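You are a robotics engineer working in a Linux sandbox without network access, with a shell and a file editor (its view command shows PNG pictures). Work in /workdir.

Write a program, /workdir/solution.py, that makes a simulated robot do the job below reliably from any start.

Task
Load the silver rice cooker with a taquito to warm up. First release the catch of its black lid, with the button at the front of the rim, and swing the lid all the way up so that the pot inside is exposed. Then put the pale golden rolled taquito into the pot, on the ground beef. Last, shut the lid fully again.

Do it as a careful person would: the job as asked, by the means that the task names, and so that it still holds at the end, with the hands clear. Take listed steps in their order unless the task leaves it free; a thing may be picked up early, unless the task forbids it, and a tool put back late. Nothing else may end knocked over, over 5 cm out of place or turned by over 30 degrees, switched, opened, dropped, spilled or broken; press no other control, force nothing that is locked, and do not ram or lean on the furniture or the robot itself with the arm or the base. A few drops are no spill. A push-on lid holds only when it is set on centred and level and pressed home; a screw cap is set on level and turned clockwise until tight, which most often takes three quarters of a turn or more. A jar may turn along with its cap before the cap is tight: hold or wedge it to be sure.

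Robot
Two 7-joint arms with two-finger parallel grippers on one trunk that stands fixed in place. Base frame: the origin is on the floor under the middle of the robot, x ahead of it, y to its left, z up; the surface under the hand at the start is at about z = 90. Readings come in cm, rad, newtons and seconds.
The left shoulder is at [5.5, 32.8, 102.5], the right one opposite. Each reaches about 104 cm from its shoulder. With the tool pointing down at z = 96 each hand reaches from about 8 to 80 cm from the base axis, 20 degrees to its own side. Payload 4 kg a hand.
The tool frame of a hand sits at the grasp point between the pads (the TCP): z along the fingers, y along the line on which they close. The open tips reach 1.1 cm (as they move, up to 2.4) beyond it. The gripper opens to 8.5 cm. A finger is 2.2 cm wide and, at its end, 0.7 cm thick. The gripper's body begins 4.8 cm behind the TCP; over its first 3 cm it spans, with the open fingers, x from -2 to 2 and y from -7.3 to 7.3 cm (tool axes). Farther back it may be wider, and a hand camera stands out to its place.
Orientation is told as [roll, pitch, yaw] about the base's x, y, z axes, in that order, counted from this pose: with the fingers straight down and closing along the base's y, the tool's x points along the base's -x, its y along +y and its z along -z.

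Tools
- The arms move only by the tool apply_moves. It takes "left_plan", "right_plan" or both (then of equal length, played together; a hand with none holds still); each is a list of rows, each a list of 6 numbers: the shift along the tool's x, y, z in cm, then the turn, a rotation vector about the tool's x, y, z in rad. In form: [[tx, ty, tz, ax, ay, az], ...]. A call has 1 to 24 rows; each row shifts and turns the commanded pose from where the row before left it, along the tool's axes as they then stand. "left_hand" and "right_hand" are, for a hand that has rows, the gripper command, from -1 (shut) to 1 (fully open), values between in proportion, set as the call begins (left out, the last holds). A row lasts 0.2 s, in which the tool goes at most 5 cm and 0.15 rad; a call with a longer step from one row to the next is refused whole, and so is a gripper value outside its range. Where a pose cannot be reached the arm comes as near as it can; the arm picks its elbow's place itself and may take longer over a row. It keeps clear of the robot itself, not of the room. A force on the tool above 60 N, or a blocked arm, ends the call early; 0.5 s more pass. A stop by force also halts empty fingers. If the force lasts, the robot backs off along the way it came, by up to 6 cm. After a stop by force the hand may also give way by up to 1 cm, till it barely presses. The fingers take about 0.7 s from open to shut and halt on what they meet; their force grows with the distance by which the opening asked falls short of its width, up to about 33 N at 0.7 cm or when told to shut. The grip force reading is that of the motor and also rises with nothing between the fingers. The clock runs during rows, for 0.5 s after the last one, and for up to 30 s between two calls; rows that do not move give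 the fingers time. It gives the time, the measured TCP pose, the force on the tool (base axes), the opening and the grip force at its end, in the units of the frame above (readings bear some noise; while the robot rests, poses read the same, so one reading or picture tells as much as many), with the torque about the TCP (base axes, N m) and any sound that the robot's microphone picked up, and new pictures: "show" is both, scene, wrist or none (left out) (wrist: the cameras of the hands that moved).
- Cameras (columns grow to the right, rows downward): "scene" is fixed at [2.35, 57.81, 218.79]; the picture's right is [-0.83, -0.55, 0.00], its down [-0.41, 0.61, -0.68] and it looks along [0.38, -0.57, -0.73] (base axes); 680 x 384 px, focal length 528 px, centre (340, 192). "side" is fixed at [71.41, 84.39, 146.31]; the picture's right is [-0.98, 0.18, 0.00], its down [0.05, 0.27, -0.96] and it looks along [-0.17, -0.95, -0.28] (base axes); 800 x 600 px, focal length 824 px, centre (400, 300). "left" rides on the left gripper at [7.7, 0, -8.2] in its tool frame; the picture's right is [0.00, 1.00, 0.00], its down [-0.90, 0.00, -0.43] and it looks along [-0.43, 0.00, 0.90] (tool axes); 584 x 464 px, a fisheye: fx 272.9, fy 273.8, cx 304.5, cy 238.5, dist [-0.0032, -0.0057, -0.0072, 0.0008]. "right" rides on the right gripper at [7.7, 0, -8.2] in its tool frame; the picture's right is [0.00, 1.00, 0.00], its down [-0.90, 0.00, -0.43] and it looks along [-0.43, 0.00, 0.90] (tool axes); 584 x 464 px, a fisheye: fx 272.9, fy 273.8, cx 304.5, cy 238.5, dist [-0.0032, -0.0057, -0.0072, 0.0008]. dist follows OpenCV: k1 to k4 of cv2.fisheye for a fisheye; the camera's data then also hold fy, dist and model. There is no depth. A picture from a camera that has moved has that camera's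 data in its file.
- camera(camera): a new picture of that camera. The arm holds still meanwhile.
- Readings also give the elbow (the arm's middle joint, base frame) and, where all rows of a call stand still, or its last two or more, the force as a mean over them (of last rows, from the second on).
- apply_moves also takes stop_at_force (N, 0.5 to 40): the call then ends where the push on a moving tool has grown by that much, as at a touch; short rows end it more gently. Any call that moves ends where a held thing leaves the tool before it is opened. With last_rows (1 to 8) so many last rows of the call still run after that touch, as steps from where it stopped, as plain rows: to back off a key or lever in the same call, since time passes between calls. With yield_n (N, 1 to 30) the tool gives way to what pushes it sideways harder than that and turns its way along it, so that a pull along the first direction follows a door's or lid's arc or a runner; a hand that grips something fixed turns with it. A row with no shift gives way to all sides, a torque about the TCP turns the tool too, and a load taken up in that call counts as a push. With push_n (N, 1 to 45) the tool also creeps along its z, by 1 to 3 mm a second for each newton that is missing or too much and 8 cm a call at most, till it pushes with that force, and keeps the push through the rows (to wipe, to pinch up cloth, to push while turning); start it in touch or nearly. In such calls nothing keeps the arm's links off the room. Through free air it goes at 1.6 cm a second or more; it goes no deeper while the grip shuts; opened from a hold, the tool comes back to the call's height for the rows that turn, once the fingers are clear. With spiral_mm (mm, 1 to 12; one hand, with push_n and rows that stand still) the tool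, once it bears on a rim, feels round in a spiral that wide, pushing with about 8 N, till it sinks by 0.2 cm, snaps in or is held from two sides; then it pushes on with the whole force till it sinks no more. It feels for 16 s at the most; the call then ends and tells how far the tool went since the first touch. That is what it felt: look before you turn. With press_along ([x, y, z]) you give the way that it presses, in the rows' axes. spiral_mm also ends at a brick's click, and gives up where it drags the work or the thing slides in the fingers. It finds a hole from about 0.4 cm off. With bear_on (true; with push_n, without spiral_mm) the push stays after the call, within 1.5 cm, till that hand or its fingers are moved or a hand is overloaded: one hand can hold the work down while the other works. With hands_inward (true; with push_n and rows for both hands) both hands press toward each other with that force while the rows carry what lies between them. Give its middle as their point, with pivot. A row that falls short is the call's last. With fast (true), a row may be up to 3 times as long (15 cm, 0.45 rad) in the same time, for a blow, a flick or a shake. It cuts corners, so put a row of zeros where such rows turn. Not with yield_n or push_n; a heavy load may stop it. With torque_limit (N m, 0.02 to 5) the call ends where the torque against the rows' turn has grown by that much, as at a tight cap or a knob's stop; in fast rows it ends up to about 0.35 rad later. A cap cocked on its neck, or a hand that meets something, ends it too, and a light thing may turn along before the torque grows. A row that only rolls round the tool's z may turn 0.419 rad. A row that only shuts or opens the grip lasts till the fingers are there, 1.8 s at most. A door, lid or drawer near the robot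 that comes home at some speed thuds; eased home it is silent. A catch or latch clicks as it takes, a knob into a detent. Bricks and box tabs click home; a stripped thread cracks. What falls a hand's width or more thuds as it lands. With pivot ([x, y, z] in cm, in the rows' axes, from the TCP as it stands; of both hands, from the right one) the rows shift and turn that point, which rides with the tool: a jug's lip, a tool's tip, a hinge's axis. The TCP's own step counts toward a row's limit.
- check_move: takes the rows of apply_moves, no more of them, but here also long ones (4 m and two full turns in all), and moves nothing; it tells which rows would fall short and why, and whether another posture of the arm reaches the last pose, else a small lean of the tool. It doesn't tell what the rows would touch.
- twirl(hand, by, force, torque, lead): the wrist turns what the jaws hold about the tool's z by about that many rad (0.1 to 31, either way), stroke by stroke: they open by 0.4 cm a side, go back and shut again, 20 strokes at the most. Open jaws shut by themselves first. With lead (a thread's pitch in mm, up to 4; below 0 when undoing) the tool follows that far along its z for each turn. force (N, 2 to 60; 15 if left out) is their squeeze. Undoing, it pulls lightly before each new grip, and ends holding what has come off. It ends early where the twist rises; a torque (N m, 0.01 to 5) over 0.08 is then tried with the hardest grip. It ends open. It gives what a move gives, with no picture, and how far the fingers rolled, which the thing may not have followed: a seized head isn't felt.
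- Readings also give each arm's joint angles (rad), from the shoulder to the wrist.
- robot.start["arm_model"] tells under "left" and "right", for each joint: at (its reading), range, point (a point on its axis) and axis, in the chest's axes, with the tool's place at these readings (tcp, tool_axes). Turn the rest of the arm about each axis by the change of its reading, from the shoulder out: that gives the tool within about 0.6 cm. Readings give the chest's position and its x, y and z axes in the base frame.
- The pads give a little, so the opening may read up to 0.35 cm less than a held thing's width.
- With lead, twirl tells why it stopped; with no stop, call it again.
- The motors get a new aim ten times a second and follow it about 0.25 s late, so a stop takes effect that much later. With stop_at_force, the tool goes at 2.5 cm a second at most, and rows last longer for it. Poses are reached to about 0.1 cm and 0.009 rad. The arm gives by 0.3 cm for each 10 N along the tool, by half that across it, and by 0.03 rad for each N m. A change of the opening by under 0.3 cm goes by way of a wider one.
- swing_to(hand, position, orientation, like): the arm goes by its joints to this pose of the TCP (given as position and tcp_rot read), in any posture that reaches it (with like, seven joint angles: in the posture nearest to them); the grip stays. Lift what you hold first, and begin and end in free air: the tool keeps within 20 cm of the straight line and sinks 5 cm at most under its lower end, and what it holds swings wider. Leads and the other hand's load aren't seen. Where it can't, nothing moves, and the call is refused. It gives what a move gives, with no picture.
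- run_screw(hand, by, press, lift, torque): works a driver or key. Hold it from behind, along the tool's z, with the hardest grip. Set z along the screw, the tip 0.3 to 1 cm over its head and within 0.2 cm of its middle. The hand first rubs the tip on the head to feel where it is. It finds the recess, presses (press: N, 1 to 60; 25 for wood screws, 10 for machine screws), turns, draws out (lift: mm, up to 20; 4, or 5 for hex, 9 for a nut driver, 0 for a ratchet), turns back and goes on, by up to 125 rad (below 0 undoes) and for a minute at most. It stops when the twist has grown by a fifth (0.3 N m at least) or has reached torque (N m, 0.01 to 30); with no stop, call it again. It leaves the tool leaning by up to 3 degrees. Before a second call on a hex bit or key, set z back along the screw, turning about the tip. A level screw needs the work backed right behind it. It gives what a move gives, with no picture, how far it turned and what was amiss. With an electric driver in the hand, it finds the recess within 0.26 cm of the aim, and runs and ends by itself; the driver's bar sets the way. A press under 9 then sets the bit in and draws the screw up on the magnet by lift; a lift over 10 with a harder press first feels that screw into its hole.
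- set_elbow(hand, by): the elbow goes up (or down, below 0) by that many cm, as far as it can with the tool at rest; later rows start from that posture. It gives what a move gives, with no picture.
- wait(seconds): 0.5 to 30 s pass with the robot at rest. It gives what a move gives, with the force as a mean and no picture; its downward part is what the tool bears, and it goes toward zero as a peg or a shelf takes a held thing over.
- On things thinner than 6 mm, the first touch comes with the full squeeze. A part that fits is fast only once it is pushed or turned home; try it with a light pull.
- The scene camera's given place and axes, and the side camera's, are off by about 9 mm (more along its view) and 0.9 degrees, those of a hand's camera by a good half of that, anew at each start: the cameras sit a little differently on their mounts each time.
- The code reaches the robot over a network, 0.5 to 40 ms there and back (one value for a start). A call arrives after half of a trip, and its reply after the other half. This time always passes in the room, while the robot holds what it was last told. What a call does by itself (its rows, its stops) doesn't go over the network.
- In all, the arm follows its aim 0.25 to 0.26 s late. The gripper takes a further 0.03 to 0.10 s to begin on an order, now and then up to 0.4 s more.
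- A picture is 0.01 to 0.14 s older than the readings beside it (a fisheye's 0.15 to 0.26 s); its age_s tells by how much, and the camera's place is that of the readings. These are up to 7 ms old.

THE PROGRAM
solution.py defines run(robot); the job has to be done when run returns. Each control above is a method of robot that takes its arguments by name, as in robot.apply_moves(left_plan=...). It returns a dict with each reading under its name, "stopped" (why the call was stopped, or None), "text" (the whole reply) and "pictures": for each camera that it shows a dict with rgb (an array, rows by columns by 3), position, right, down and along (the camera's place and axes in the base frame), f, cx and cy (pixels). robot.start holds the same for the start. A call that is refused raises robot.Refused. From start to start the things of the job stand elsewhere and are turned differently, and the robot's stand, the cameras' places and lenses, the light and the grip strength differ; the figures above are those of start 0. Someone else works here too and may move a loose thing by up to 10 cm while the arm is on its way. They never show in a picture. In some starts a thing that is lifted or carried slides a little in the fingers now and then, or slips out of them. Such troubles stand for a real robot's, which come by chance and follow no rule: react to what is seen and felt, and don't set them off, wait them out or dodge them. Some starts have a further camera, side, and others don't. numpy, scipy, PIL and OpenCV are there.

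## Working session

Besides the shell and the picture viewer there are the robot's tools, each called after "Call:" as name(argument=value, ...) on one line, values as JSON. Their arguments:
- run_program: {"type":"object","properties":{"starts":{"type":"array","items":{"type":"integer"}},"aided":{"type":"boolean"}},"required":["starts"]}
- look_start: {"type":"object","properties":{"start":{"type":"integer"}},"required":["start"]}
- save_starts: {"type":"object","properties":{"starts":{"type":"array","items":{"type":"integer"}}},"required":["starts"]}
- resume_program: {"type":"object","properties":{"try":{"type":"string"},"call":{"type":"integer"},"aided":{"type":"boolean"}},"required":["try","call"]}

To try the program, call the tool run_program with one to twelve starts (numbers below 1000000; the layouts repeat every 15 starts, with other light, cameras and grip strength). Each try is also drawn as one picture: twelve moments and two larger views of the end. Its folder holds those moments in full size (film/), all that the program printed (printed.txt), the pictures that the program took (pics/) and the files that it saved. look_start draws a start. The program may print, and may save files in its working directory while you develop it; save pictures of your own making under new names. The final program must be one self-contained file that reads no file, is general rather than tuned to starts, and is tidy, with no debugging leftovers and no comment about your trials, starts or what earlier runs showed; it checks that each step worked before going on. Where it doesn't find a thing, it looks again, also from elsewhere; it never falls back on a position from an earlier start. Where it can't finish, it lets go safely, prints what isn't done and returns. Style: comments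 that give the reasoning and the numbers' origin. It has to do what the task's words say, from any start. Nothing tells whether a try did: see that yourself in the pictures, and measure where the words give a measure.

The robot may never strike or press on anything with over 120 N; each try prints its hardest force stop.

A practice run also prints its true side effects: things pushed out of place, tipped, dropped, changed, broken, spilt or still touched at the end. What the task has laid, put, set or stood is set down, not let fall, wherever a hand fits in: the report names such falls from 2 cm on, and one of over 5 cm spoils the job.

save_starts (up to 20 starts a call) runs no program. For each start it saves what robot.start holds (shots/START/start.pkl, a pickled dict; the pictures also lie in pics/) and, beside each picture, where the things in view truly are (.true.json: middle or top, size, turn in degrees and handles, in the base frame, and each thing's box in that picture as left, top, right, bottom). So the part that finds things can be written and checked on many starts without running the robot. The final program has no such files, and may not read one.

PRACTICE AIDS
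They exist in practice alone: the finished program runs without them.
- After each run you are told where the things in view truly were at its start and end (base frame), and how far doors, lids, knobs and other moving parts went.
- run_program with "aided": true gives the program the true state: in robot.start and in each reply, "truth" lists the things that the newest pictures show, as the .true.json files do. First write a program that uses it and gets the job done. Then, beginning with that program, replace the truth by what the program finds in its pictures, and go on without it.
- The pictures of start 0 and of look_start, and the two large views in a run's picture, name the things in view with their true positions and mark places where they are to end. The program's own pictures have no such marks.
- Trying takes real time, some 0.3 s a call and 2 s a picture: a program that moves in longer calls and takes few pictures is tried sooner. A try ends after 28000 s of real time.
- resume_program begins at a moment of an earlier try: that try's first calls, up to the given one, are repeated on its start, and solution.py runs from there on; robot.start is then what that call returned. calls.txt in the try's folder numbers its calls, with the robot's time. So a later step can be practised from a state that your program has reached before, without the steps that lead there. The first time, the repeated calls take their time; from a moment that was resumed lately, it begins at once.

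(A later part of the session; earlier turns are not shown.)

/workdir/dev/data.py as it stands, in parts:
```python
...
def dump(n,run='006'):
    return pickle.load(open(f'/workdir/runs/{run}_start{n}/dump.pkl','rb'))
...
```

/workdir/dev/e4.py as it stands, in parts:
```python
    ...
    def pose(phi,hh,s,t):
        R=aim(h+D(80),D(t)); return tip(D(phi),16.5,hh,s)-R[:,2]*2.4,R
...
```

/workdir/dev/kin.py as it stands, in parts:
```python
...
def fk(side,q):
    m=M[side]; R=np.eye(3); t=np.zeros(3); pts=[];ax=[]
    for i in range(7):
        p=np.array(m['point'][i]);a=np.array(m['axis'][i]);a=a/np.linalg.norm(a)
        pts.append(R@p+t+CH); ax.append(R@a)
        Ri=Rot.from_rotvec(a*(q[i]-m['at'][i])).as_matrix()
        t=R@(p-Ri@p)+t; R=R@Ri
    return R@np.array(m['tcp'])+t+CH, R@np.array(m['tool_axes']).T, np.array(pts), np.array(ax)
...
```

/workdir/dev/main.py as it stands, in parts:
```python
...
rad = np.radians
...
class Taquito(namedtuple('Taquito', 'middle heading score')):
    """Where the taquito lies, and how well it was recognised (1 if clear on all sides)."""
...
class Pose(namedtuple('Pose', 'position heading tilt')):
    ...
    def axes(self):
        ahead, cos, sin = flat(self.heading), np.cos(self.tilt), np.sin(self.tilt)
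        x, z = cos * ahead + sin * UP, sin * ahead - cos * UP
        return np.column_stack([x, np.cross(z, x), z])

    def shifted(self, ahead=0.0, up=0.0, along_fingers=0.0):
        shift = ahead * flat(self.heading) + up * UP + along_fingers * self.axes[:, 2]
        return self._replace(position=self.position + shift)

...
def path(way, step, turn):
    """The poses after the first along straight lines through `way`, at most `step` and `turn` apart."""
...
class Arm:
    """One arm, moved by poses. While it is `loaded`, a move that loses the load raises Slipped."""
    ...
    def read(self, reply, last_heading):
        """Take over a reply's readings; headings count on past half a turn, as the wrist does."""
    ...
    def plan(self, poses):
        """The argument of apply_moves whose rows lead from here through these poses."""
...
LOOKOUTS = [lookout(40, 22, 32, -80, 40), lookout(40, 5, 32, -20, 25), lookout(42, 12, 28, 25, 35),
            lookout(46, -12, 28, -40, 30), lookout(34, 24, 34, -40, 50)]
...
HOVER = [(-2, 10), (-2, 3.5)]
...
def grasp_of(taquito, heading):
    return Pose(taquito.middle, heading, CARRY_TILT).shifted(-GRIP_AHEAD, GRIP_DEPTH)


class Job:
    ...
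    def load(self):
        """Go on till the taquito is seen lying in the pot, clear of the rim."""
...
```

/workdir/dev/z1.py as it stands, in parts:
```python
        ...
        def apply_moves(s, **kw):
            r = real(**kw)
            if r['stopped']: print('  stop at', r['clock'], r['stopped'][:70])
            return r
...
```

```bash
cd /workdir; cmp dev/main.py solution.py && echo same; for s in 1018 81215; do echo "== $s"; awk '{printf "%s@%s:%s ", $1, $2, substr($4,1,2)}' runs/034_start$s/calls.txt; echo; ls runs/034_start$s/pics runs/034_start$s/film | tr '\n' ' '; done
```

```text
same
== 1018
1@8.4:sw 2@16.4:sw 3@18.1:ap 4@19.1:wa 5@19.1:ca 6@22.5:ap 7@23.6:wa 8@23.6:ca 9@25.1:ap 10@26.2:wa 11@26.2:ca 12@28.6:ap 13@29.6:wa 14@29.6:ca 15@31.4:ap 16@32.5:wa 17@32.5:ca 18@35.4:ap 19@36.5:wa 20@36.5:ca 21@38.0:ap 22@40.8:ap 23@41.7:ap 24@43.0:ap 25@44.1:wa 26@44.1:ca 27@46.7:ap 28@47.8:wa 29@47.8:ca 30@49.2:ch 31@54.5:ap 32@55.5:wa 33@55.6:ca 34@56.6:ap 35@57.6:wa 36@57.6:ca 37@57.7:ch 38@58.5:ap 39@61.1:ap 40@61.9:ap 41@63.8:ap 42@64.8:ap 43@67.2:ap 44@68.2:wa 45@68.3:ca 46@70.5:ap 47@71.2:ap 48@73.4:ap 49@74.9:ap 50@76.0:ap 51@77.3:ap 52@78.3:wa 53@78.3:ca 54@79.8:ap 55@80.8:wa 56@80.9:ca 57@82.9:ap 58@84.0:wa 59@84.0:ca 60@86.5:ap 61@87.5:wa 62@87.5:ca 63@89.2:ap 64@96.1:sw 65@96.8:ap 66@97.9:wa 67@97.9:ca 68@99.8:ap 69@103.4:ap 70@106.1:ap 71@108.2:ap 72@109.9:ap 73@110.6:ap 74@111.7:wa 75@111.7:ca 
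runs/034_start1018/film: 00_0s.png 01_16s.png 02_23s.png 03_35s.png 04_41s.png 05_54s.png 06_61s.png 07_73s.png 08_80s.png 09_96s.png 10_103s.png 11_112s.png  runs/034_start1018/pics: 000_left.json 000_left.png 000_right.json 000_right.png 000_scene.json 000_scene.png 000_side.json 000_side.png 007_left.json 007_left.png 011_left.json 011_left.png 014_left.json 014_left.png 018_left.json 018_left.png 021_left.json 021_left.png 025_left.json 025_left.png 032_left.json 032_left.png 036_left.json 036_left.png 041_left.json 041_left.png 044_left.json 044_left.png 055_left.json 055_left.png 064_left.json 064_left.png 068_left.json 068_left.png 071_left.json 071_left.png 075_left.json 075_left.png 081_left.json 081_left.png 091_left.json 091_left.png == 81215
1@8.4:sw 2@16.6:sw 3@18.3:ap 4@19.3:wa 5@19.3:ca 6@22.7:ap 7@23.7:wa 8@23.7:ca 9@25.0:ap 10@26.0:wa 11@26.0:ca 12@28.4:ap 13@29.4:wa 14@29.4:ca 15@31.3:ap 16@32.3:wa 17@32.3:ca 18@34.8:ap 19@35.8:wa 20@35.9:ca 21@37.3:ap 22@39.6:ap 23@40.6:ap 24@41.9:ap 25@42.9:wa 26@42.9:ca 27@45.4:ap 28@46.4:wa 29@46.4:ca 30@47.4:ch 31@52.2:ap 32@56.0:ap 33@59.2:ap 
runs/034_start81215/film: 00_0s.png 01_8s.png 02_17s.png 03_23s.png 04_28s.png 05_35s.png 06_35s.png 07_41s.png 08_46s.png 09_52s.png 10_59s.png 11_59s.png  runs/034_start81215/pics: 000_left.json 000_left.png 000_right.json 000_right.png 000_scene.json 000_scene.png 000_side.json 000_side.png 007_left.json 007_left.png 011_left.json 011_left.png 014_left.json 014_left.png 018_left.json 018_left.png 021_left.json 021_left.png 025_left.json 025_left.png 032_left.json 032_left.png 036_left.json 036_left.png 
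```

View /workdir/runs/034_start81215/film.png

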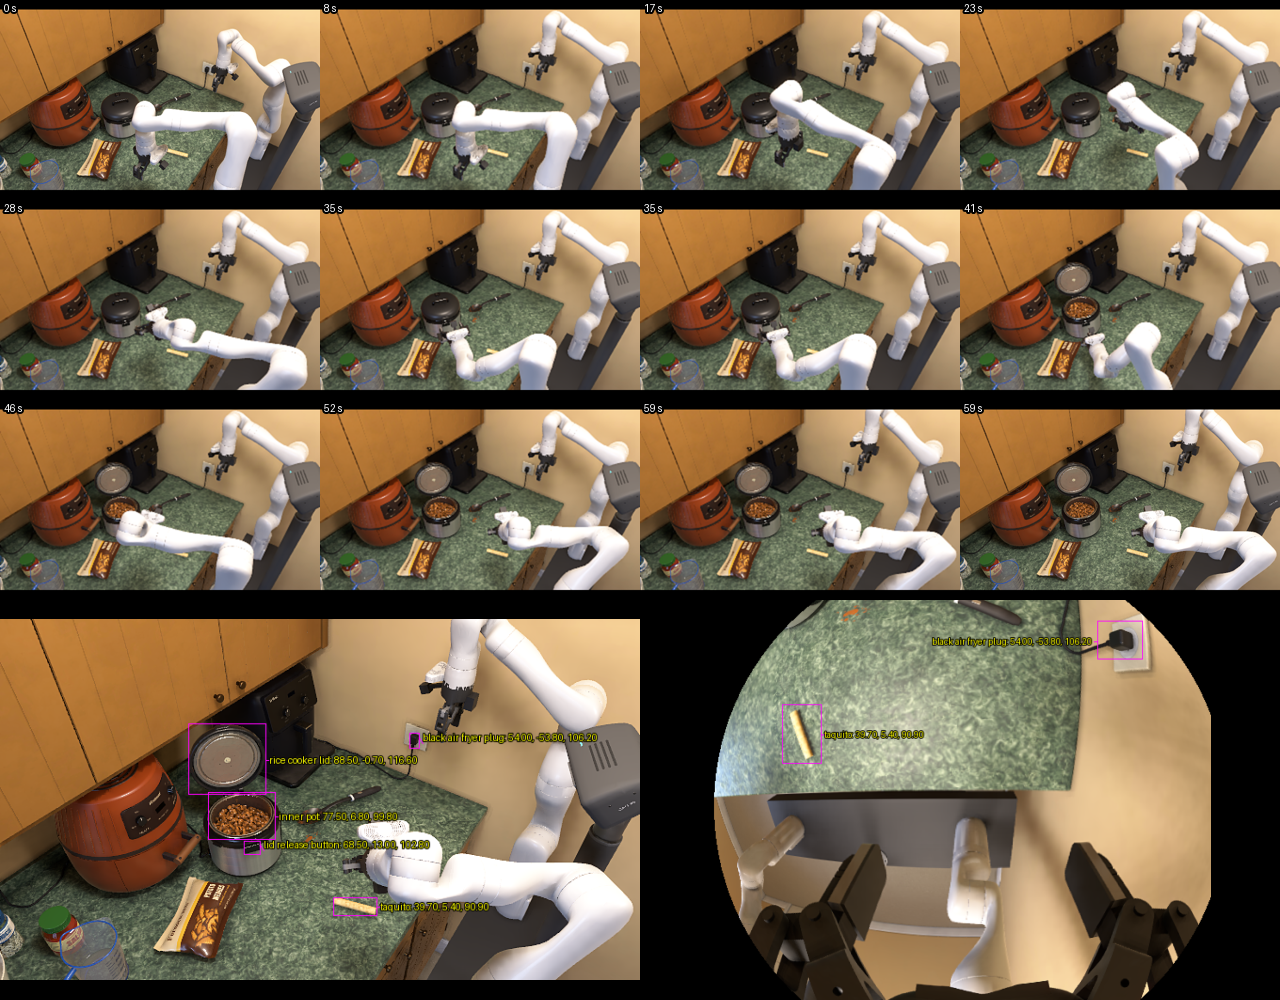

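View /workdir/runs/034_start1018/film.png

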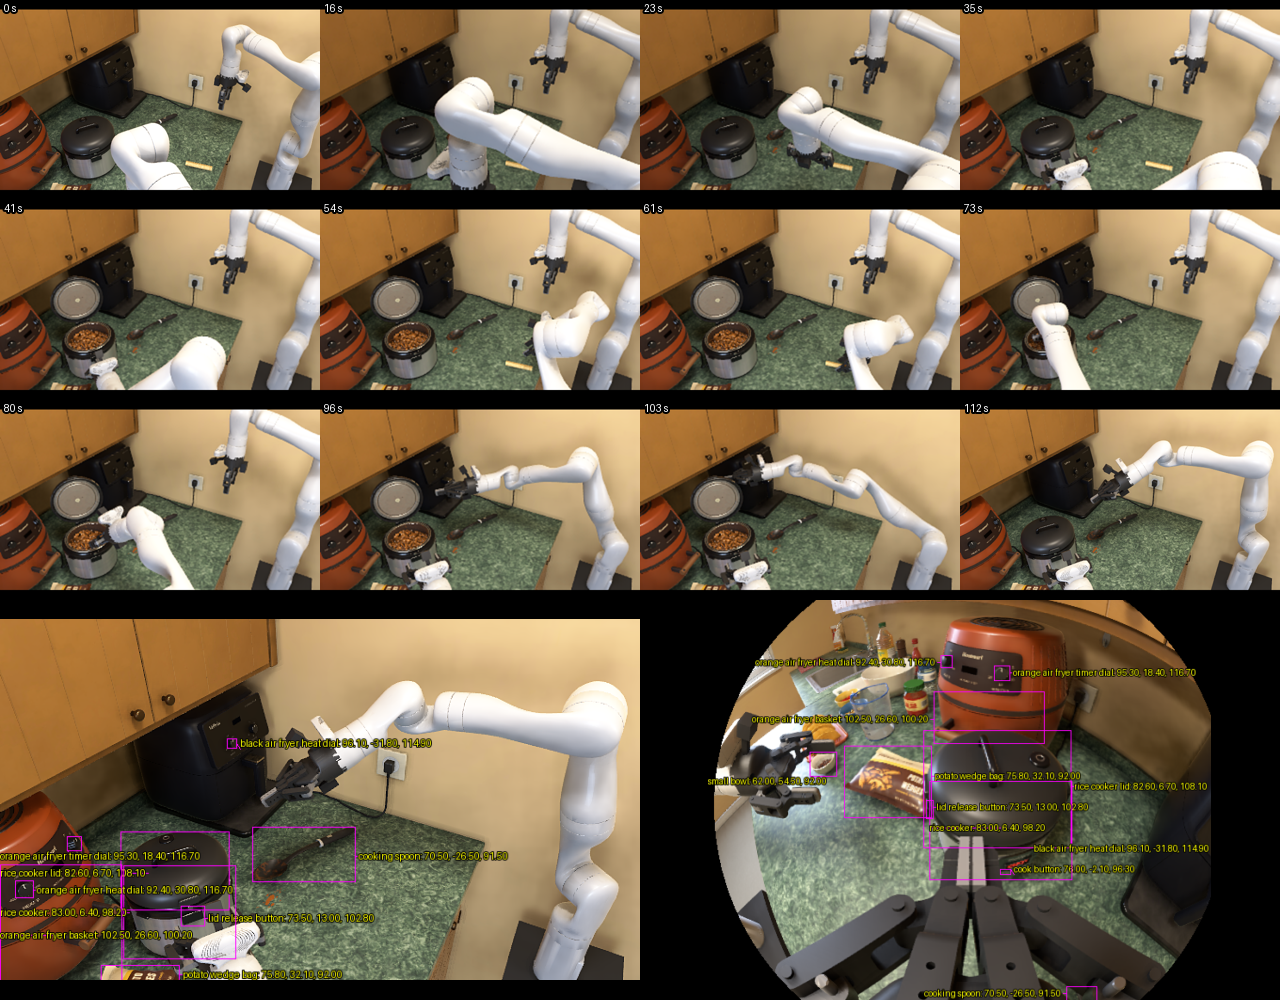

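```bash
cd /workdir; cat dev/kin.py; cat dev/mont.py; cat runs/034_start81215/pics/000_scene.json | head -c 600; echo; cat > dev/z2.py <<'EOF'


def run(robot):
    def show(tag, r):
        print(tag, r['clock'], 'tcp', r['left_position'], 'elbow', r['left_elbow'], 'q', r['left_joint angles'], r.get('stopped'))
    left = Arm(robot, 'left')
    r = robot.wait(seconds=0.5); show('start', r); left.read(r, 0.0)
    import pickle; pickle.dump(robot.start.get('arm_model'), open('model.pkl', 'wb'))
    t = Taquito(np.array([39.7, 5.4, 90.95]), rad(17), 1)
    g = grasp_of(t, rad(17))
    way = [g.shifted(*o) for o in HOVER] + [g]
    print(robot.check_move(**left.plan(path([left.pose, *way], 15, 0.6)))['text'][:600])
    print(robot.check_move(**left.plan(path([left.pose, way[0]], 4, 0.13)))['text'][:600])
    for p in path([left.pose, way[0]], 4, 0.13):
        r = robot.apply_moves(**left.plan([p])); left.read(r, left.pose.heading); show(' ', r)
        if r['stopped']: break
EOF
cat dev/main.py dev/z2.py > solution.py
```

```text
import numpy as np,pickle
from scipy.spatial.transform import Rotation as Rot
st=pickle.load(open('/workdir/shots/0/start.pkl','rb')); M=st['arm_model']; CH=np.array([0,0,102.48])
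def fk(side,q):
    m=M[side]; R=np.eye(3); t=np.zeros(3); pts=[];ax=[]
    for i in range(7):
        p=np.array(m['point'][i]);a=np.array(m['axis'][i]);a=a/np.linalg.norm(a)
        pts.append(R@p+t+CH); ax.append(R@a)
        Ri=Rot.from_rotvec(a*(q[i]-m['at'][i])).as_matrix()
        t=R@(p-Ri@p)+t; R=R@Ri
    return R@np.array(m['tcp'])+t+CH, R@np.array(m['tool_axes']).T, np.array(pts), np.array(ax)
if __name__=='__main__':
    for q in ([0.216, 0.85, -0.483, 0.637, 0.293, 1.134, 0.119],[-0.452, 0.707, -0.923, 2.049, 0.079, -0.515, 0.534],[0]*7):
        p,R,pts,ax=fk('left',q); print(p.round(2),R.round(2),pts.round(1),ax.round(2),sep='\n')
    p,R,pts,ax=fk('right',[0]*7); print(p.round(2),R.round(2),pts.round(1),ax.round(2),sep='\n')
def ik(side,p,R,like,elbow=None,it=200):
    from scipy.optimize import least_squares
    like=np.array(like,float); lo,hi=np.array(M[side]['range']).T
    def res(q):
        P,Q,pts,ax=fk(side,q)
        r=[*(P-p),*(20*Rot.from_matrix(Q@R.T).as_rotvec()),*(0.02*(q-like))]
        if elbow is not None: r.append(0.1*(pts[3][1]-elbow))
        return r
    s=least_squares(res,np.clip(like,lo+1e-3,hi-1e-3),bounds=(lo,hi))
    return s.x,np.linalg.norm(s.fun[:6])
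import sys
from PIL import Image, ImageDraw
out=sys.argv[1]; cols=int(sys.argv[2]); sc=float(sys.argv[3]); fs=sys.argv[4:]
ims=[Image.open(f).convert('RGB') for f in fs]
w=int(max(i.width for i in ims)*sc);h=int(max(i.height for i in ims)*sc)
W=Image.new('RGB',(w*cols,h*((len(ims)+cols-1)//cols)))
for k,i in enumerate(ims):
    i=i.resize((int(i.width*sc),int(i.height*sc)),Image.LANCZOS)
    ImageDraw.Draw(i).text((2,2),'/'.join(fs[k].split('/')[-3:]).replace('/pics',''),fill=(0,255,255))
    W.paste(i,((k%cols)*w,(k//cols)*h))
W.save(out)
{"position": [-0.65, 76.04, 201.06], "right": [-0.8142, -0.5805, 0.0], "down": [-0.3856, 0.5408, -0.7476], "along": [0.434, -0.6087, -0.6642], "f": 527.5, "cx": 340.0, "cy": 192.0, "age_s": 0.09}
```

Call:
resume_program(try="034_start81215", call=29)

```text
start 81215: the program ran to its end; ended at 59 s after 16 calls; force stops 0; side effects: none; picture: runs/035_start81215/film.png
truly, at the start (base frame, cm): rice cooker lid middle [77.6, 6.7, 108.1], turned to 1.2 degrees (shut 0.0, open 91.0); taquito middle [39.7, 5.4, 90.9], turned 17.0 degrees; black air fryer plug middle [54.0, -53.8, 106.2], turned -180.0 degrees; cooking spoon middle [65.5, -26.5, 91.5], turned 68.0 degrees; small bowl middle [57.0, 54.5, 92.0], turned -90.0 degrees; lid release button middle [68.5, 13.0, 102.8], slid to -0.0 (shut 0.0, open 0.4); packet drawer middle [44.6, -33.9, 74.2], slid to 0.0 (shut 0.0, open 34.0); potato wedge bag middle [70.8, 32.1, 92.0]
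truly, at the end (base frame, cm): rice cooker lid middle [88.5, -0.7, 116.6], turned to 91.0 degrees (shut 0.0, open 91.0); taquito middle [39.7, 5.4, 90.9], turned 17.0 degrees; inner pot middle [77.5, 6.8, 99.8], turned -124.0 degrees; linen drawer middle [44.6, 8.4, 74.2], slid to 0.0 (shut 0.0, open 34.0); black air fryer plug middle [54.0, -53.8, 106.2], turned -180.0 degrees; lid release button middle [68.5, 13.0, 102.8], slid to -0.0 (shut 0.0, open 0.4); rice cooker middle [78.0, 6.4, 98.2], turned -124.0 degrees; cooking spoon middle [65.5, -26.5, 91.5], turned 68.0 degrees; potato wedge bag middle [70.8, 32.1, 92.0]
truly, parts that move: rice cooker lid turns from 0 (shut) to 91 (open) degrees: 1.2 at the start, 1.2 to 91 on the way, 91 at the end; lid release button slides from 0 (shut) to 4 (open) mm: -0 at the start, -0 to 3 on the way, -0 at the end; packet drawer slides from 0 (shut) to 340 (open) mm: 0 at the start, 0 to 0 on the way, 0 at the end; linen drawer slides from 0 (shut) to 340 (open) mm: 0 at the start, 0 to 0 on the way, 0 at the end; orange air fryer heat dial turns from 0 (shut) to 240 (open) degrees: 0 at the start, 0 to 0 on the way, 0 at the end; orange air fryer timer dial turns from 0 (shut) to 240 (open) degrees: 0 at the start, 0 to 0 on the way, 0 at the end
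start 47.5 tcp [39.85, 21.79, 122.1] elbow [5.73, 33.47, 144.75] q [-0.15, -0.002, 0.124, 1.536, -0.7, 1.662, 1.618] None
every row is in reach
every row is in reach
  48.2 tcp [39.61, 20.51, 120.57] elbow [2.83, 33.23, 144.11] q [-0.133, -0.079, 0.093, 1.655, -0.689, 1.508, 1.515] None
  48.9 tcp [39.47, 19.22, 118.93] elbow [0.02, 33.08, 144.05] q [-0.119, -0.141, 0.042, 1.756, -0.674, 1.363, 1.377] None
  49.8 tcp [39.39, 17.86, 117.7] elbow [-2.86, 32.46, 143.45] q [-0.113, -0.209, -0.035, 1.847, -0.648, 1.204, 1.22] None
  50.5 tcp [39.11, 16.57, 116.26] elbow [-4.92, 32.23, 143.0] q [-0.12, -0.264, -0.127, 1.927, -0.621, 1.066, 1.056] None
  51.2 tcp [38.77, 15.14, 114.75] elbow [-6.54, 30.77, 142.43] q [-0.218, -0.305, -0.291, 1.986, -0.611, 0.96, 0.888] None
  51.9 tcp [38.47, 13.9, 113.08] elbow [-8.47, 28.12, 141.7] q [-0.349, -0.365, -0.489, 2.044, -0.595, 0.853, 0.71] None
  52.7 tcp [38.38, 12.51, 111.72] elbow [-9.79, 24.78, 140.51] q [-0.513, -0.421, -0.693, 2.056, -0.593, 0.813, 0.534] None
  53.4 tcp [38.03, 11.36, 110.06] elbow [-10.75, 22.16, 139.61] q [-0.614, -0.482, -0.841, 2.077, -0.586, 0.77, 0.361] None
  54.2 tcp [38.04, 9.85, 108.56] elbow [-11.85, 17.68, 137.65] q [-0.744, -0.579, -0.997, 2.073, -0.604, 0.754, 0.185] None
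  54.9 tcp [37.88, 8.53, 107.17] elbow [-12.6, 12.65, 134.64] q [-0.857, -0.693, -1.103, 2.037, -0.623, 0.808, 0.028] None
  56.2 tcp [37.37, 7.23, 105.64] elbow [-12.68, 10.9, 132.92] q [-0.901, -0.747, -1.201, 1.998, -0.565, 0.833, -0.206] None
  57.8 tcp [37.39, 5.95, 104.2] elbow [-10.98, 11.82, 134.97] q [-0.935, -0.674, -1.428, 1.934, -0.279, 0.803, -0.654] None
  59.2 tcp [37.17, 4.44, 102.56] elbow [-8.52, 11.69, 135.73] q [-1.026, -0.642, -1.637, 1.862, -0.103, 0.852, -1.002] None
```

```bash
cd /workdir; cp dev/main.py solution.py
```

```text
(no output)
```

```bash
cd /workdir; python3 dev/mont.py /tmp/m1.png 2 1.0 runs/034_start1018/pics/055_left.png runs/034_start1018/pics/064_left.png runs/034_start1018/film/07_73s.png runs/034_start1018/pics/075_left.png; cat > dev/drift.py <<'EOF'
import sys; sys.path.insert(0,'/workdir/dev')
import numpy as np, main
from main import *
from kin import fk, M
def step(q,pose):
    q=np.array(q,float)
    for _ in range(12):
        P,Q,pts,ax=fk('left',q)
        e=np.r_[(pose.position-P)/100,Rotation.from_matrix(pose.axes@Q.T).as_rotvec()]
        if np.linalg.norm(e)<2e-4: break
        J=np.vstack([np.cross(ax,(P-pts)/100).T,ax.T])
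        dq=J.T@np.linalg.solve(J@J.T+1e-5*np.eye(6),e)
        q+=dq*min(1,0.15/abs(dq).max())
    return q
if __name__=='__main__':
    q=[-0.15,-0.002,0.124,1.536,-0.7,1.662,1.618]
    g=grasp_of(Taquito(np.array([39.7,5.4,90.95]),rad(17),1),rad(17))
    for p in path([LOOKOUTS[0],g.shifted(*HOVER[0])],4,0.13):
        q=step(q,p); print(q.round(2),fk('left',q)[2][3].round(1))
    print(np.array(M['left']['range']).round(2).tolist())
EOF
python3 dev/drift.py
```

```text
[-0.13 -0.07  0.1   1.64 -0.69  1.53  1.52] [  3.3  33.2 144.5]
[-0.11 -0.13  0.06  1.74 -0.67  1.39  1.4 ] [  0.5  32.9 144.2]
[-0.11 -0.19 -0.    1.83 -0.66  1.25  1.27] [ -2.   32.7 143.8]
[-0.11 -0.24 -0.09  1.91 -0.63  1.11  1.11] [ -4.1  32.5 143.3]
[-0.12 -0.29 -0.19  1.97 -0.59  0.98  0.94] [ -5.9  32.1 142.8]
[-0.16 -0.32 -0.32  2.02 -0.54  0.86  0.73] [ -7.3  31.4 142.4]
[-0.24 -0.35 -0.49  2.06 -0.48  0.77  0.51] [ -8.3  30.2 142. ]
[-0.35 -0.37 -0.68  2.07 -0.42  0.71  0.28] [ -9.   28.2 141.5]
[-0.5  -0.42 -0.88  2.08 -0.37  0.68  0.07] [ -9.7  25.2 140.7]
[-0.66 -0.49 -1.06  2.06 -0.37  0.68 -0.09] [-10.6  21.3 139.3]
[-0.78 -0.58 -1.19  2.03 -0.4   0.72 -0.23] [-11.4  17.  137.3]
[-0.88 -0.69 -1.27  1.99 -0.44  0.79 -0.36] [-12.   12.6 134.7]
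[-0.96 -0.79 -1.33  1.93 -0.48  0.87 -0.48] [-12.1   8.7 131.7]
[-1.03 -0.89 -1.37  1.87 -0.51  0.96 -0.6 ] [-11.9   5.3 128.6]
[[-3.05, 3.05], [-2.2, 2.2], [-3.05, 3.05], [0.03, 2.53], [-3.05, 3.05], [-2.04, 2.04], [-3.05, 3.05]]
```

View /tmp/m1.png

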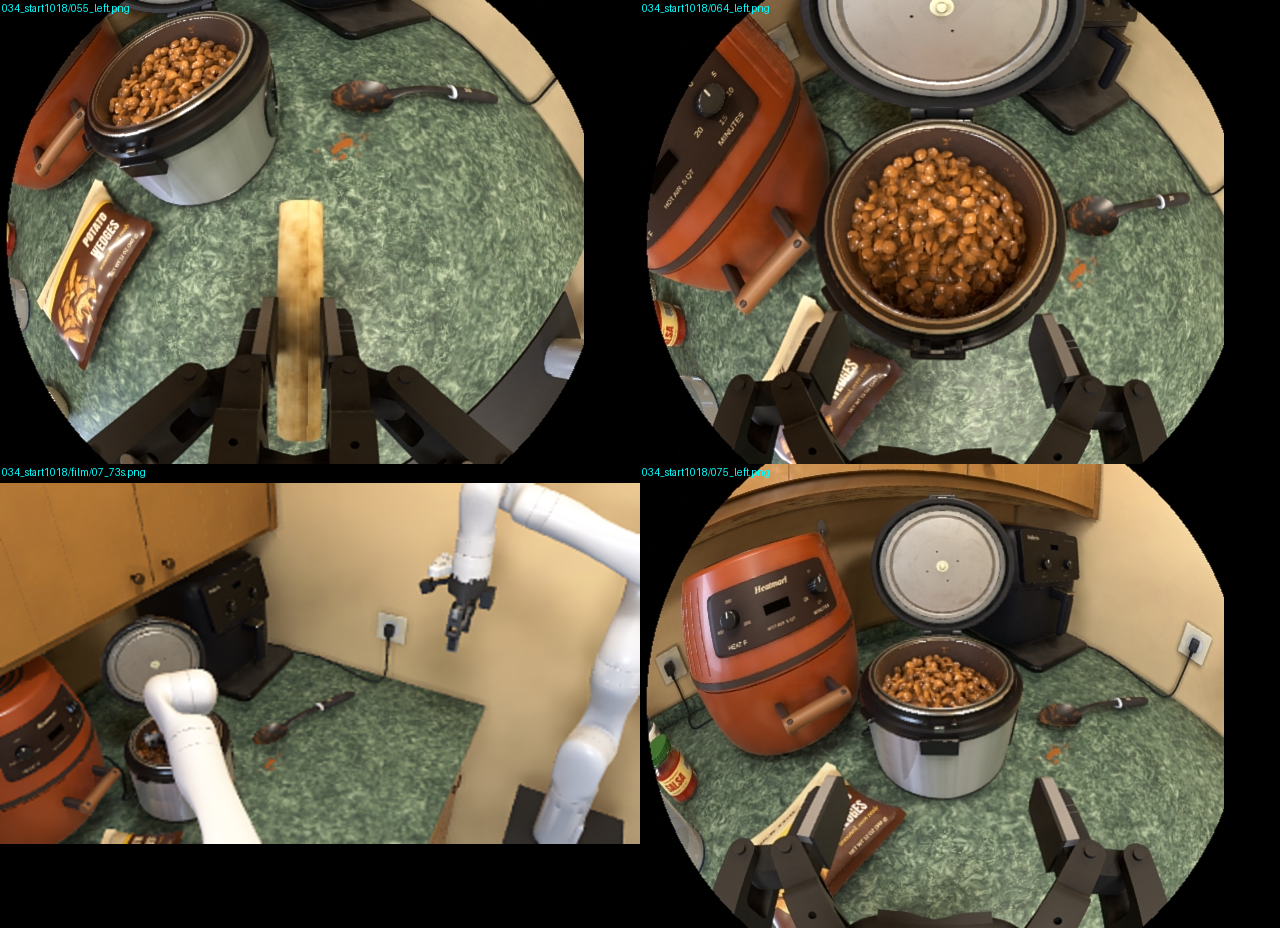

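```bash
cd /workdir; cat dev/sink.py; grep -l thud runs/*/log.txt | tr '\n' ' '; echo; python3 - <<'EOF'
import glob,pickle,re
# every aided run in which the taquito was ever below z 102.5 inside the pot
for f in sorted(glob.glob('/workdir/runs/*/dump.pkl')):
    try: D=pickle.load(open(f,'rb'))
    except Exception as e: continue
    zs=[]
    for v in D['views']:
        t=[x for x in v.get('truth') or [] if x['name']=='taquito']
        if t and t[0]['centre'][0]>66 and t[0]['centre'][2]>92: zs.append((t[0]['centre'][2],t[0].get('tilt')))
    if zs and min(z for z,_ in zs)<103.2: print(f.split('/')[-2],zs)
EOF
cat > dev/z3.py <<'EOF'


def run(robot):
    left = Arm(robot, 'left')
    def show(tag, r=None):
        p = robot.camera(camera='left')
        t = [x for x in p.get('truth') or [] if x['name'] == 'taquito']
        print(tag, r and (r['clock'], r['left_position'], r['left_wrist_force'], r['left_opening'], r['stopped'], 'thud' in r['text']), [(x['centre'], x['yaw'], x['tilt']) for x in t])
    print({k: robot.start[k] for k in ('clock', 'left_position', 'left_tcp_rot', 'left_wrist_force', 'left_opening', 'stopped')})
    show('start')
    r = robot.apply_moves(left_plan=[[0] * 6], left_hand=2 * 3.6 / 8.5 - 1); show('open', r)
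    for k in range(5):
        r = robot.wait(seconds=0.5); show('wait', r)
EOF
cat dev/main.py dev/z3.py > solution.py
```

```text
import sys,glob,re
for d in sorted(glob.glob(f'/workdir/runs/{sys.argv[1]}_start*'),key=lambda s:int(s.split('start')[1])):
    try: L=open(d+'/log.txt').read().split('\n')
    except OSError: print(d,'no log'); continue
    k=[i for i,l in enumerate(L) if l.startswith('INJ')]
    if not k: print(d,'no INJ'); continue
    out=[]
    for l in L[k[0]:]:
        m=re.search(r', ([\d.]+)\] (\S+) tilt (\S+)',l)
        if m: out.append(f'{m[1]}/{m[3]}')
        elif 'REFUSED' in l: out.append('REF'+l.split()[-1])
        elif 'thud' in l: out.append('THUD')
        elif 'stopped in' in l: out.append('stop@'+l.split(',')[2].split(']')[0].strip())
    print(d.split('/')[-1],L[k[0]],' '.join(out))
runs/011_start4/log.txt runs/014_start11/log.txt runs/018_start12/log.txt runs/018_start8/log.txt runs/019_start3/log.txt runs/020_start107/log.txt runs/020_start116/log.txt runs/026_start212/log.txt Traceback (most recent call last):
  File "<stdin>", line 7, in <module>
TypeError: list indices must be integers or slices, not str
```

Call:
resume_program(try="034_start1018", call=48, aided=true)

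```text
start 1018: the program ran to its end; ended at 80 s after 13 calls; force stops 0; side effects: none; picture: runs/036_start1018/film.png
truly, at the start (base frame, cm): rice cooker lid middle [82.6, 6.7, 108.1], turned to 1.2 degrees (shut 0.0, open 91.0); taquito middle [39.5, -12.6, 90.9], turned -168.0 degrees; black air fryer plug middle [59.0, -53.8, 106.2], turned -180.0 degrees; cooking spoon middle [70.5, -26.5, 91.5], turned 68.0 degrees; small bowl middle [62.0, 54.5, 92.0], turned -90.0 degrees; packet drawer middle [49.6, -33.9, 74.2], slid to 0.0 (shut 0.0, open 34.0); lid release button middle [73.5, 13.0, 102.8], slid to -0.0 (shut 0.0, open 0.4); potato wedge bag middle [75.8, 32.1, 92.0]
truly, at the end (base frame, cm): rice cooker lid middle [93.5, -0.7, 116.6], turned to 91.0 degrees (shut 0.0, open 91.0); taquito middle [82.3, 6.6, 103.6], turned 145.0 degrees; inner pot middle [82.5, 6.8, 99.8], turned -124.0 degrees; rice cooker middle [83.0, 6.4, 98.2], turned -124.0 degrees; lid release button middle [73.5, 13.0, 102.8], slid to -0.0 (shut 0.0, open 0.4); orange air fryer timer dial middle [95.3, 18.4, 116.7], turned to 0.0 degrees (shut 0.0, open 240.0); orange air fryer basket middle [102.5, 26.6, 100.2], turned -77.0 degrees; orange air fryer heat dial middle [92.4, 30.8, 116.7], turned to 0.0 degrees (shut 0.0, open 240.0); potato wedge bag middle [75.8, 32.1, 92.0]; rice cooker cord middle [109.7, 12.3, 91.9]; black air fryer plug middle [59.0, -53.8, 106.2], turned -180.0 degrees; orange air fryer middle [107.7, 27.8, 107.0], turned -77.0 degrees; cooking spoon middle [70.5, -26.5, 91.5], turned 68.0 degrees; black air fryer heat dial middle [96.1, -31.8, 114.9], turned to 0.0 degrees (shut 0.0, open 240.0)
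truly, parts that move: rice cooker lid turns from 0 (shut) to 91 (open) degrees: 1.2 at the start, 1.2 to 91 on the way, 91 at the end; packet drawer slides from 0 (shut) to 340 (open) mm: 0 at the start, 0 to 0 on the way, 0 at the end; lid release button slides from 0 (shut) to 4 (open) mm: -0 at the start, -0 to 3 on the way, -0 at the end; orange air fryer heat dial turns from 0 (shut) to 240 (open) degrees: 0 at the start, 0 to 0 on the way, 0 at the end; orange air fryer timer dial turns from 0 (shut) to 240 (open) degrees: 0 at the start, 0 to 0 on the way, 0 at the end; black air fryer heat dial turns from 0 (shut) to 240 (open) degrees: 0 at the start, 0 to 0 on the way, 0 at the end
{'clock': 73.4, 'left_position': [81.72, 7.29, 105.99], 'left_tcp_rot': [0.004, 0.667, 2.545], 'left_wrist_force': [-0.3, 0.1, -1.1], 'left_opening': 2.01, 'stopped': None}
start None [([82.5, 6.8, 104.3], 145.0, 0)]
open (74.4, [81.71, 7.28, 106.01], [-0.2, -0.5, 0.5], 3.61, None, False) [([82.3, 6.6, 103.6], 146.0, 9)]
wait (75.5, [81.72, 7.28, 106.0], [-0.3, 0.0, -0.8], 3.61, None, False) [([82.3, 6.6, 103.6], 145.0, 11)]
wait (76.6, [81.72, 7.28, 106.0], [-1.2, 0.3, 0.7], 3.61, None, False) [([82.3, 6.6, 103.6], 145.0, 11)]
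wait (77.7, [81.72, 7.28, 106.0], [0.0, 0.2, 0.1], 3.61, None, False) [([82.3, 6.6, 103.6], 145.0, 11)]
wait (78.7, [81.71, 7.28, 106.0], [0.2, -0.5, -0.3], 3.61, None, False) [([82.3, 6.6, 103.6], 145.0, 11)]
wait (79.8, [81.72, 7.28, 106.0], [-0.9, -0.3, 0.7], 3.61, None, False) [([82.3, 6.6, 103.6], 145.0, 11)]
```

```bash
cd /workdir; cp dev/main.py solution.py
```

```text
(no output)
```

```bash
cd /workdir; cmp dev/main.py solution.py && echo same; python3 - <<'EOF'
import glob,pickle,re
for f in sorted(glob.glob('/workdir/runs/*/dump.pkl')):
    try: D=pickle.load(open(f,'rb'))
    except Exception as e: continue
    zs=[]
    for v in (D['views'] if isinstance(D,dict) else D):
        if not isinstance(v,dict): continue
        t=[x for x in v.get('truth') or [] if x['name']=='taquito']
        if t and t[0]['centre'][0]>66 and t[0]['centre'][2]>92: zs.append(f"{t[0]['centre'][2]}/{t[0].get('tilt')}")
    if zs: print(f.split('/')[-2].replace('start',''),' '.join(zs[:7]),end=' | ')
EOF
echo; for r in 014_start11 019_start3 020_start116; do echo "== $r"; grep -B2 -A1 thud runs/$r/log.txt | cut -c1-200; done; cat dev/y0.py dev/y1.py dev/y2.py
```

```text
same
006_1 105.0/0 103.3/4 103.3/5 103.3/5 103.2/7 103.2/7 103.2/7 | 006_10 105.3/0 103.3/3 103.3/3 103.2/3 103.2/3 103.2/3 103.1/4 | 006_11 104.9/1 103.3/1 103.3/1 103.3/2 103.3/2 103.3/2 103.2/2 | 006_12 105.2/1 103.3/3 103.3/4 103.3/4 103.2/5 103.2/5 103.2/5 | 006_2 105.4/1 103.1/1 103.1/1 103.1/1 103.1/1 103.1/1 103.1/1 | 006_3 105.0/42 103.4/42 103.4/42 103.4/41 103.4/41 103.4/41 103.3/40 | 006_4 104.8/0 103.4/1 103.4/1 103.4/1 103.4/2 103.4/2 103.3/5 | 006_5 105.4/0 103.2/4 103.1/4 103.1/5 103.1/6 103.1/6 103.0/7 | 006_6 105.0/0 103.5/4 103.4/10 103.4/10 103.4/10 103.4/10 103.3/10 | 006_7 105.2/0 103.3/4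 103.3/4 103.3/5 103.3/5 103.2/5 103.2/5 | 006_8 105.3/1 103.3/4 103.3/5 103.3/6 103.2/6 103.2/6 103.1/6 | 006_9 105.2/0 103.4/1 103.4/1 103.4/1 103.4/1 103.3/1 103.3/1 | 007_13 105.5/1 103.3/1 103.3/1 103.3/2 103.3/2 103.3/2 103.3/2 | 007_14 105.2/0 103.4/1 103.4/1 103.4/1 103.3/3 103.3/3 103.3/3 | 007_16 105.2/0 103.4/2 103.3/2 103.3/2 103.3/2 103.3/2 103.2/2 | 007_18 104.4/0 103.3/0 103.3/0 103.2/0 103.2/0 103.2/1 103.1/3 | 007_19 105.1/0 103.3/1 103.3/1 103.3/1 103.3/2 103.2/1 103.2/1 | 007_23 105.1/1 103.3/2 103.3/2 103.2/3 103.2/3 103.2/4 103.1/4 | 009_3 103.2/1 | 010_0 103.2/0 103.2/0 103.1/1 | 010_14 103.3/5 103.3/4 103.2/5 | 010_3 103.3/6 103.3/6 103.3/6 | 011_11 103.2/2 103.2/2 | 011_25 103.2/1 103.2/1 | 011_32 103.3/2 103.3/2 | 011_39 103.3/2 103.3/2 | 011_4 103.3/3 103.3/3 | 011_46 103.3/1 103.3/1 | 014_11 103.3/4 103.2/5 94.9/180 | 014_4 103.4/4 103.4/4 103.3/5 | 014_53 103.2/3 103.2/3 103.1/4 | 014_60 103.4/2 103.4/2 103.2/1 | 018_1 103.2/2 103.2/2 103.2/2 103.1/2 103.0/2 103.0/2 102.9/3 | 018_10 103.7/1 103.6/6 103.5/6 103.5/6 103.5/7 103.4/7 103.3/4 | 018_12 103.9/0 103.6/11 103.6/11 103.6/11 103.5/17 103.4/18 103.3/19 | 018_2 103.4/11 103.3/10 103.3/10 103.2/10 103.2/11 103.1/11 103.0/11 | 018_3 103.8/0 103.5/18 103.5/18 103.5/18 103.4/17 103.4/16 103.3/16 | 018_5 103.8/0 103.6/5 103.6/6 103.5/7 103.5/8 103.5/9 103.4/10 | 018_6 104.6/0 103.5/15 103.5/15 103.5/15 103.4/14 103.4/13 103.3/12 | 018_7 104.6/1 103.5/12 103.5/12 103.5/12 103.5/13 103.4/13 103.3/12 | 018_8 103.9/0 103.6/22 103.6/22 103.6/23 103.5/24 103.4/26 103.4/27 | 018_9 103.8/0 102.7/77 102.6/77 102.6/77 102.6/75 102.6/74 102.5/73 | 019_1 105.2/30 105.1/30 105.0/30 104.9/31 104.8/32 104.7/32 103.3/10 | 019_12 103.5/17 103.5/17 103.5/17 103.4/16 | 019_13 103.5/14 103.5/14 103.5/14 103.4/13 |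 019_2 103.6/65 103.6/65 103.6/65 103.5/63 | 019_3 103.5/10 103.5/10 103.5/10 95.0/90 | 019_5 105.0/37 105.0/37 105.0/37 104.6/25 104.6/25 104.5/25 104.5/25 | 019_6 103.3/8 103.3/8 103.3/8 103.2/8 | 019_7 103.5/16 103.5/16 103.5/16 103.4/15 103.4/15 103.3/14 | 026_200 104.7/22 103.3/7 103.3/6 103.3/6 103.2/5 | 026_201 105.3/29 103.3/5 103.3/5 103.3/5 103.2/4 | 026_205 103.6/18 103.5/21 103.5/21 103.5/20 | 026_208 103.6/2 103.6/10 103.5/16 103.4/16 | 026_212 104.8/22 103.3/14 103.3/13 103.3/13 103.2/13 | 026_214 103.6/8 103.6/9 103.6/9 103.5/9 | 026_217 103.5/17 103.5/16 103.5/16 103.4/16 | 026_218 103.5/21 103.5/20 103.5/20 103.5/19 | 026_219 103.6/6 103.6/7 103.6/7 103.5/7 | 
== 014_start11
  find_cooker 82.6 6.75 -0.6
  lid_angle 1.59
   apply_moves 115.6 [74.09, 3.36, 113.95] [0.4, -0.9, 0.6] 0.04  ['heard: thud']
   apply_moves 119.0 [74.17, 3.33, 111.6] [-1.1, 0.0, 2.2] 0.04 stopped in row 15 (right hand): the force on the tool changed by as mu ['heard: click']
== 019_start3
  find_cooker 72.55 6.8 -0.57
INJ drop 3 -14
   apply_moves 78.0 [57.73, 8.5, 110.06] [0.6, 0.7, -0.4] 4.27  ['heard: thud']
pic 14 [ 64.19  12.3  113.27] -33.98 [53.6, 7.3, 90.9] 24.0 tilt 0
--
pic 23 [ 51.83  20.79 114.32] -34.24 [72.0, 6.7, 103.5] -34.0 tilt 10
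  find_cooker 72.5 6.7 -0.6
   apply_moves 150.3 [64.03, 3.3, 111.58] [-0.1, 0.4, 1.1] 0.0 stopped in row 16 (right hand): the force on the tool changed by as mu ['heard: click, thud']
pic 24 [ 51.81  20.81 114.33] -34.24 [73.0, 8.2, 95.0] -33.0 tilt 90
== 020_start116
pic 16 [ 62.04  20.86 114.3 ] -34.78
  find_cooker 82.65 6.75 -0.59
   apply_moves 108.9 [73.76, 3.57, 112.64] [-0.8, -0.3, -0.2] 0.0  ['heard: thud']
   apply_moves 110.9 [73.89, 3.44, 111.64] [-0.6, 0.4, 1.3] 0.0 stopped in row 7 (right hand): the force on the tool changed by as muc ['heard: click']

import time as _tm
def _setup(robot):
    job=Job(robot); job.cooker=Cooker(82.65, 6.750000000000002, -0.5944787246915152)
    am=robot.apply_moves
    class R:
        Refused=robot.Refused; start=robot.start
        def __getattr__(s,k):
            def g(**kw):
                t=_tm.time(); r=getattr(robot,k)(**kw)
                if k!='camera': print(k,r['clock'],r['right_position'],r['right_wrist_force'],[l for l in r['text'].split('\n') if 'heard' in l],'wall',round(_tm.time()-t,1))
                return r
            return g
    job.right.robot=job.left.robot=R()
    return job
def _tq(robot):
    r=robot.camera(camera='scene')
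    print('    ',[(x['name'],x['centre'],x.get('tilt'),x.get('now')) for x in r.get('truth') or [] if x['name'] in('taquito','rice cooker lid')])
def run(robot):
    job=_setup(robot); right=job.right; home=job.tips_at(LID_UP,6.0)
    print(robot.start['right_position'],robot.start['right_elbow'],home.position)
    for name,d in (('up',3*UP),('back',3*flat(job.cooker.heading)),('left',3*flat(job.cooker.heading+np.pi/2))):
        t=right.feel(home._replace(position=home.position+d),touch=3)
        print(name,t,((right.pose.position-home.position)@d/3).round(2)); right.go(home)

_LAY={0: (37.0, -26.6,-80,77.6,1.7), 1: (30.9, -1.4,-47,72.6,6.7), 2: (42.1, 10.3,13,77.6,6.7), 3: (43.0, 17.0,68,72.6,6.7), 4: (35.5, 2.9,152,77.6,1.7), 6: (50.8, 15.2,117,77.6,6.7), 7: (54.3, 15.5,70,82.6,6.7), 9: (27.1, -0.4,106,72.6,11.7), 10: (54.8, 5.7,19,82.6,1.7), 12: (37.1,11.7,0,72.6,11.7), 13: (39.5, -12.6,0,82.6,6.7)}
def run(robot):
    job=Job(robot); rng=np.random.default_rng(1)
    job.right.swing(lookout(36.3, -32.9, 32, 0, 0), ELBOW_UP); job.left.swing(lookout(36.3, 32.9, 32, 0, 0), ELBOW_UP)
    for p in SURVEY+LOOKOUTS[:1]: job.left.follow(p)
    n=0; flips=0; out=[]
    for k,(x,y,h,cx,cy) in _LAY.items():
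        job.cooker=Cooker(cx,cy,rad(-34.8))
        for a in range(0,360,45):
            for hd in (rad(h),*rng.uniform(0,np.pi,2)):
                m=np.array([x,y,90.95])+10*flat(rad(a))
                if m[0]<cx-51: continue
                g=job.plan_grasp(Taquito(m,hd,1)); n+=1
                if g is None: out.append((k,int(m[0]),int(m[1]),int(np.degrees(hd))%180,int(job.cooker.distance(m))))
                else: flips+=abs(wrap(g.heading-bearing(m-SHOULDER)))>rad(100)
    print(n,'flips',flips,'none',len(out),out)
```

```bash
cd /workdir; cat > solution.py <<'EOF'
def run(robot):
    s = robot.start
    print({k: s[k] for k in ('clock', 'left_position', 'left_opening', 'stopped')}, [l for l in s['text'].split('\n') if 'heard' in l])
    for k in range(4):
        p = robot.camera(camera='left')
        print(p.get('clock'), [(x['centre'], x['yaw'], x['tilt']) for x in p.get('truth') or [] if x['name'] == 'taquito'])
        r = robot.wait(seconds=0.5); print('   ', r['clock'], [l for l in r['text'].split('\n') if 'heard' in l])
EOF
```

```text
(no output)
```

Call:
resume_program(try="034_start1018", call=51, aided=true)

```text
start 1018: the program ran to its end; ended at 82 s after 8 calls; force stops 0; side effects: none; picture: runs/037_start1018/film.png
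truly, at the start (base frame, cm): rice cooker lid middle [82.6, 6.7, 108.1], turned to 1.2 degrees (shut 0.0, open 91.0); taquito middle [39.5, -12.6, 90.9], turned -168.0 degrees; black air fryer plug middle [59.0, -53.8, 106.2], turned -180.0 degrees; cooking spoon middle [70.5, -26.5, 91.5], turned 68.0 degrees; small bowl middle [62.0, 54.5, 92.0], turned -90.0 degrees; packet drawer middle [49.6, -33.9, 74.2], slid to 0.0 (shut 0.0, open 34.0); lid release button middle [73.5, 13.0, 102.8], slid to -0.0 (shut 0.0, open 0.4); potato wedge bag middle [75.8, 32.1, 92.0]
truly, at the end (base frame, cm): rice cooker lid middle [93.5, -0.7, 116.6], turned to 91.0 degrees (shut 0.0, open 91.0); taquito middle [84.6, 10.0, 95.0], turned 146.0 degrees; inner pot middle [82.5, 6.8, 99.8], turned -124.0 degrees; lid release button middle [73.5, 13.0, 102.8], slid to -0.0 (shut 0.0, open 0.4); rice cooker middle [83.0, 6.4, 98.2], turned -124.0 degrees; orange air fryer timer dial middle [95.3, 18.4, 116.7], turned to 0.0 degrees (shut 0.0, open 240.0); orange air fryer heat dial middle [92.4, 30.8, 116.7], turned to 0.0 degrees (shut 0.0, open 240.0); potato wedge bag middle [75.8, 32.1, 92.0]; orange air fryer basket middle [102.5, 26.6, 100.2], turned -77.0 degrees; black air fryer plug middle [59.0, -53.8, 106.2], turned -180.0 degrees; orange air fryer middle [107.7, 27.8, 107.0], turned -77.0 degrees; rice cooker cord middle [109.7, 12.3, 91.9]; cooking spoon middle [70.5, -26.5, 91.5], turned 68.0 degrees
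truly, parts that move: rice cooker lid turns from 0 (shut) to 91 (open) degrees: 1.2 at the start, 1.2 to 91 on the way, 91 at the end; packet drawer slides from 0 (shut) to 340 (open) mm: 0 at the start, 0 to 0 on the way, 0 at the end; lid release button slides from 0 (shut) to 4 (open) mm: -0 at the start, -0 to -0 on the way, -0 at the end; orange air fryer timer dial turns from 0 (shut) to 240 (open) degrees: 0 at the start, 0 to 0 on the way, 0 at the end; orange air fryer heat dial turns from 0 (shut) to 240 (open) degrees: 0 at the start, 0 to 0 on the way, 0 at the end; black air fryer heat dial turns from 0 (shut) to 240 (open) degrees: 0 at the start, 0 to 0 on the way, 0 at the end
{'clock': 77.3, 'left_position': [74.13, 12.33, 113.3], 'left_opening': 8.49, 'stopped': None} []
None [([84.6, 10.0, 95.0], 146.0, 138)]
    78.4 []
None [([84.6, 10.0, 95.0], 146.0, 138)]
    79.5 []
None [([84.6, 10.0, 95.0], 146.0, 138)]
    80.5 []
None [([84.6, 10.0, 95.0], 146.0, 138)]
    81.6 []
```

```bash
cd /workdir; cp dev/main.py solution.py
```

```text
(no output)
```

```bash
cd /workdir; cat > solution.py <<'EOF'
def run(robot):
    s = robot.start
    print({k: s[k] for k in ('clock', 'left_position', 'left_opening', 'left_wrist_force', 'stopped')}, [l for l in s['text'].split('\n') if 'heard' in l])
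    for k in range(3):
        p = robot.camera(camera='left')
        print([(x['centre'], x['yaw'], x['tilt']) for x in p.get('truth') or [] if x['name'] == 'taquito'])
        r = robot.wait(seconds=0.5); print('   ', r['clock'], [l for l in r['text'].split('\n') if 'heard' in l])
EOF
```

```text
(no output)
```

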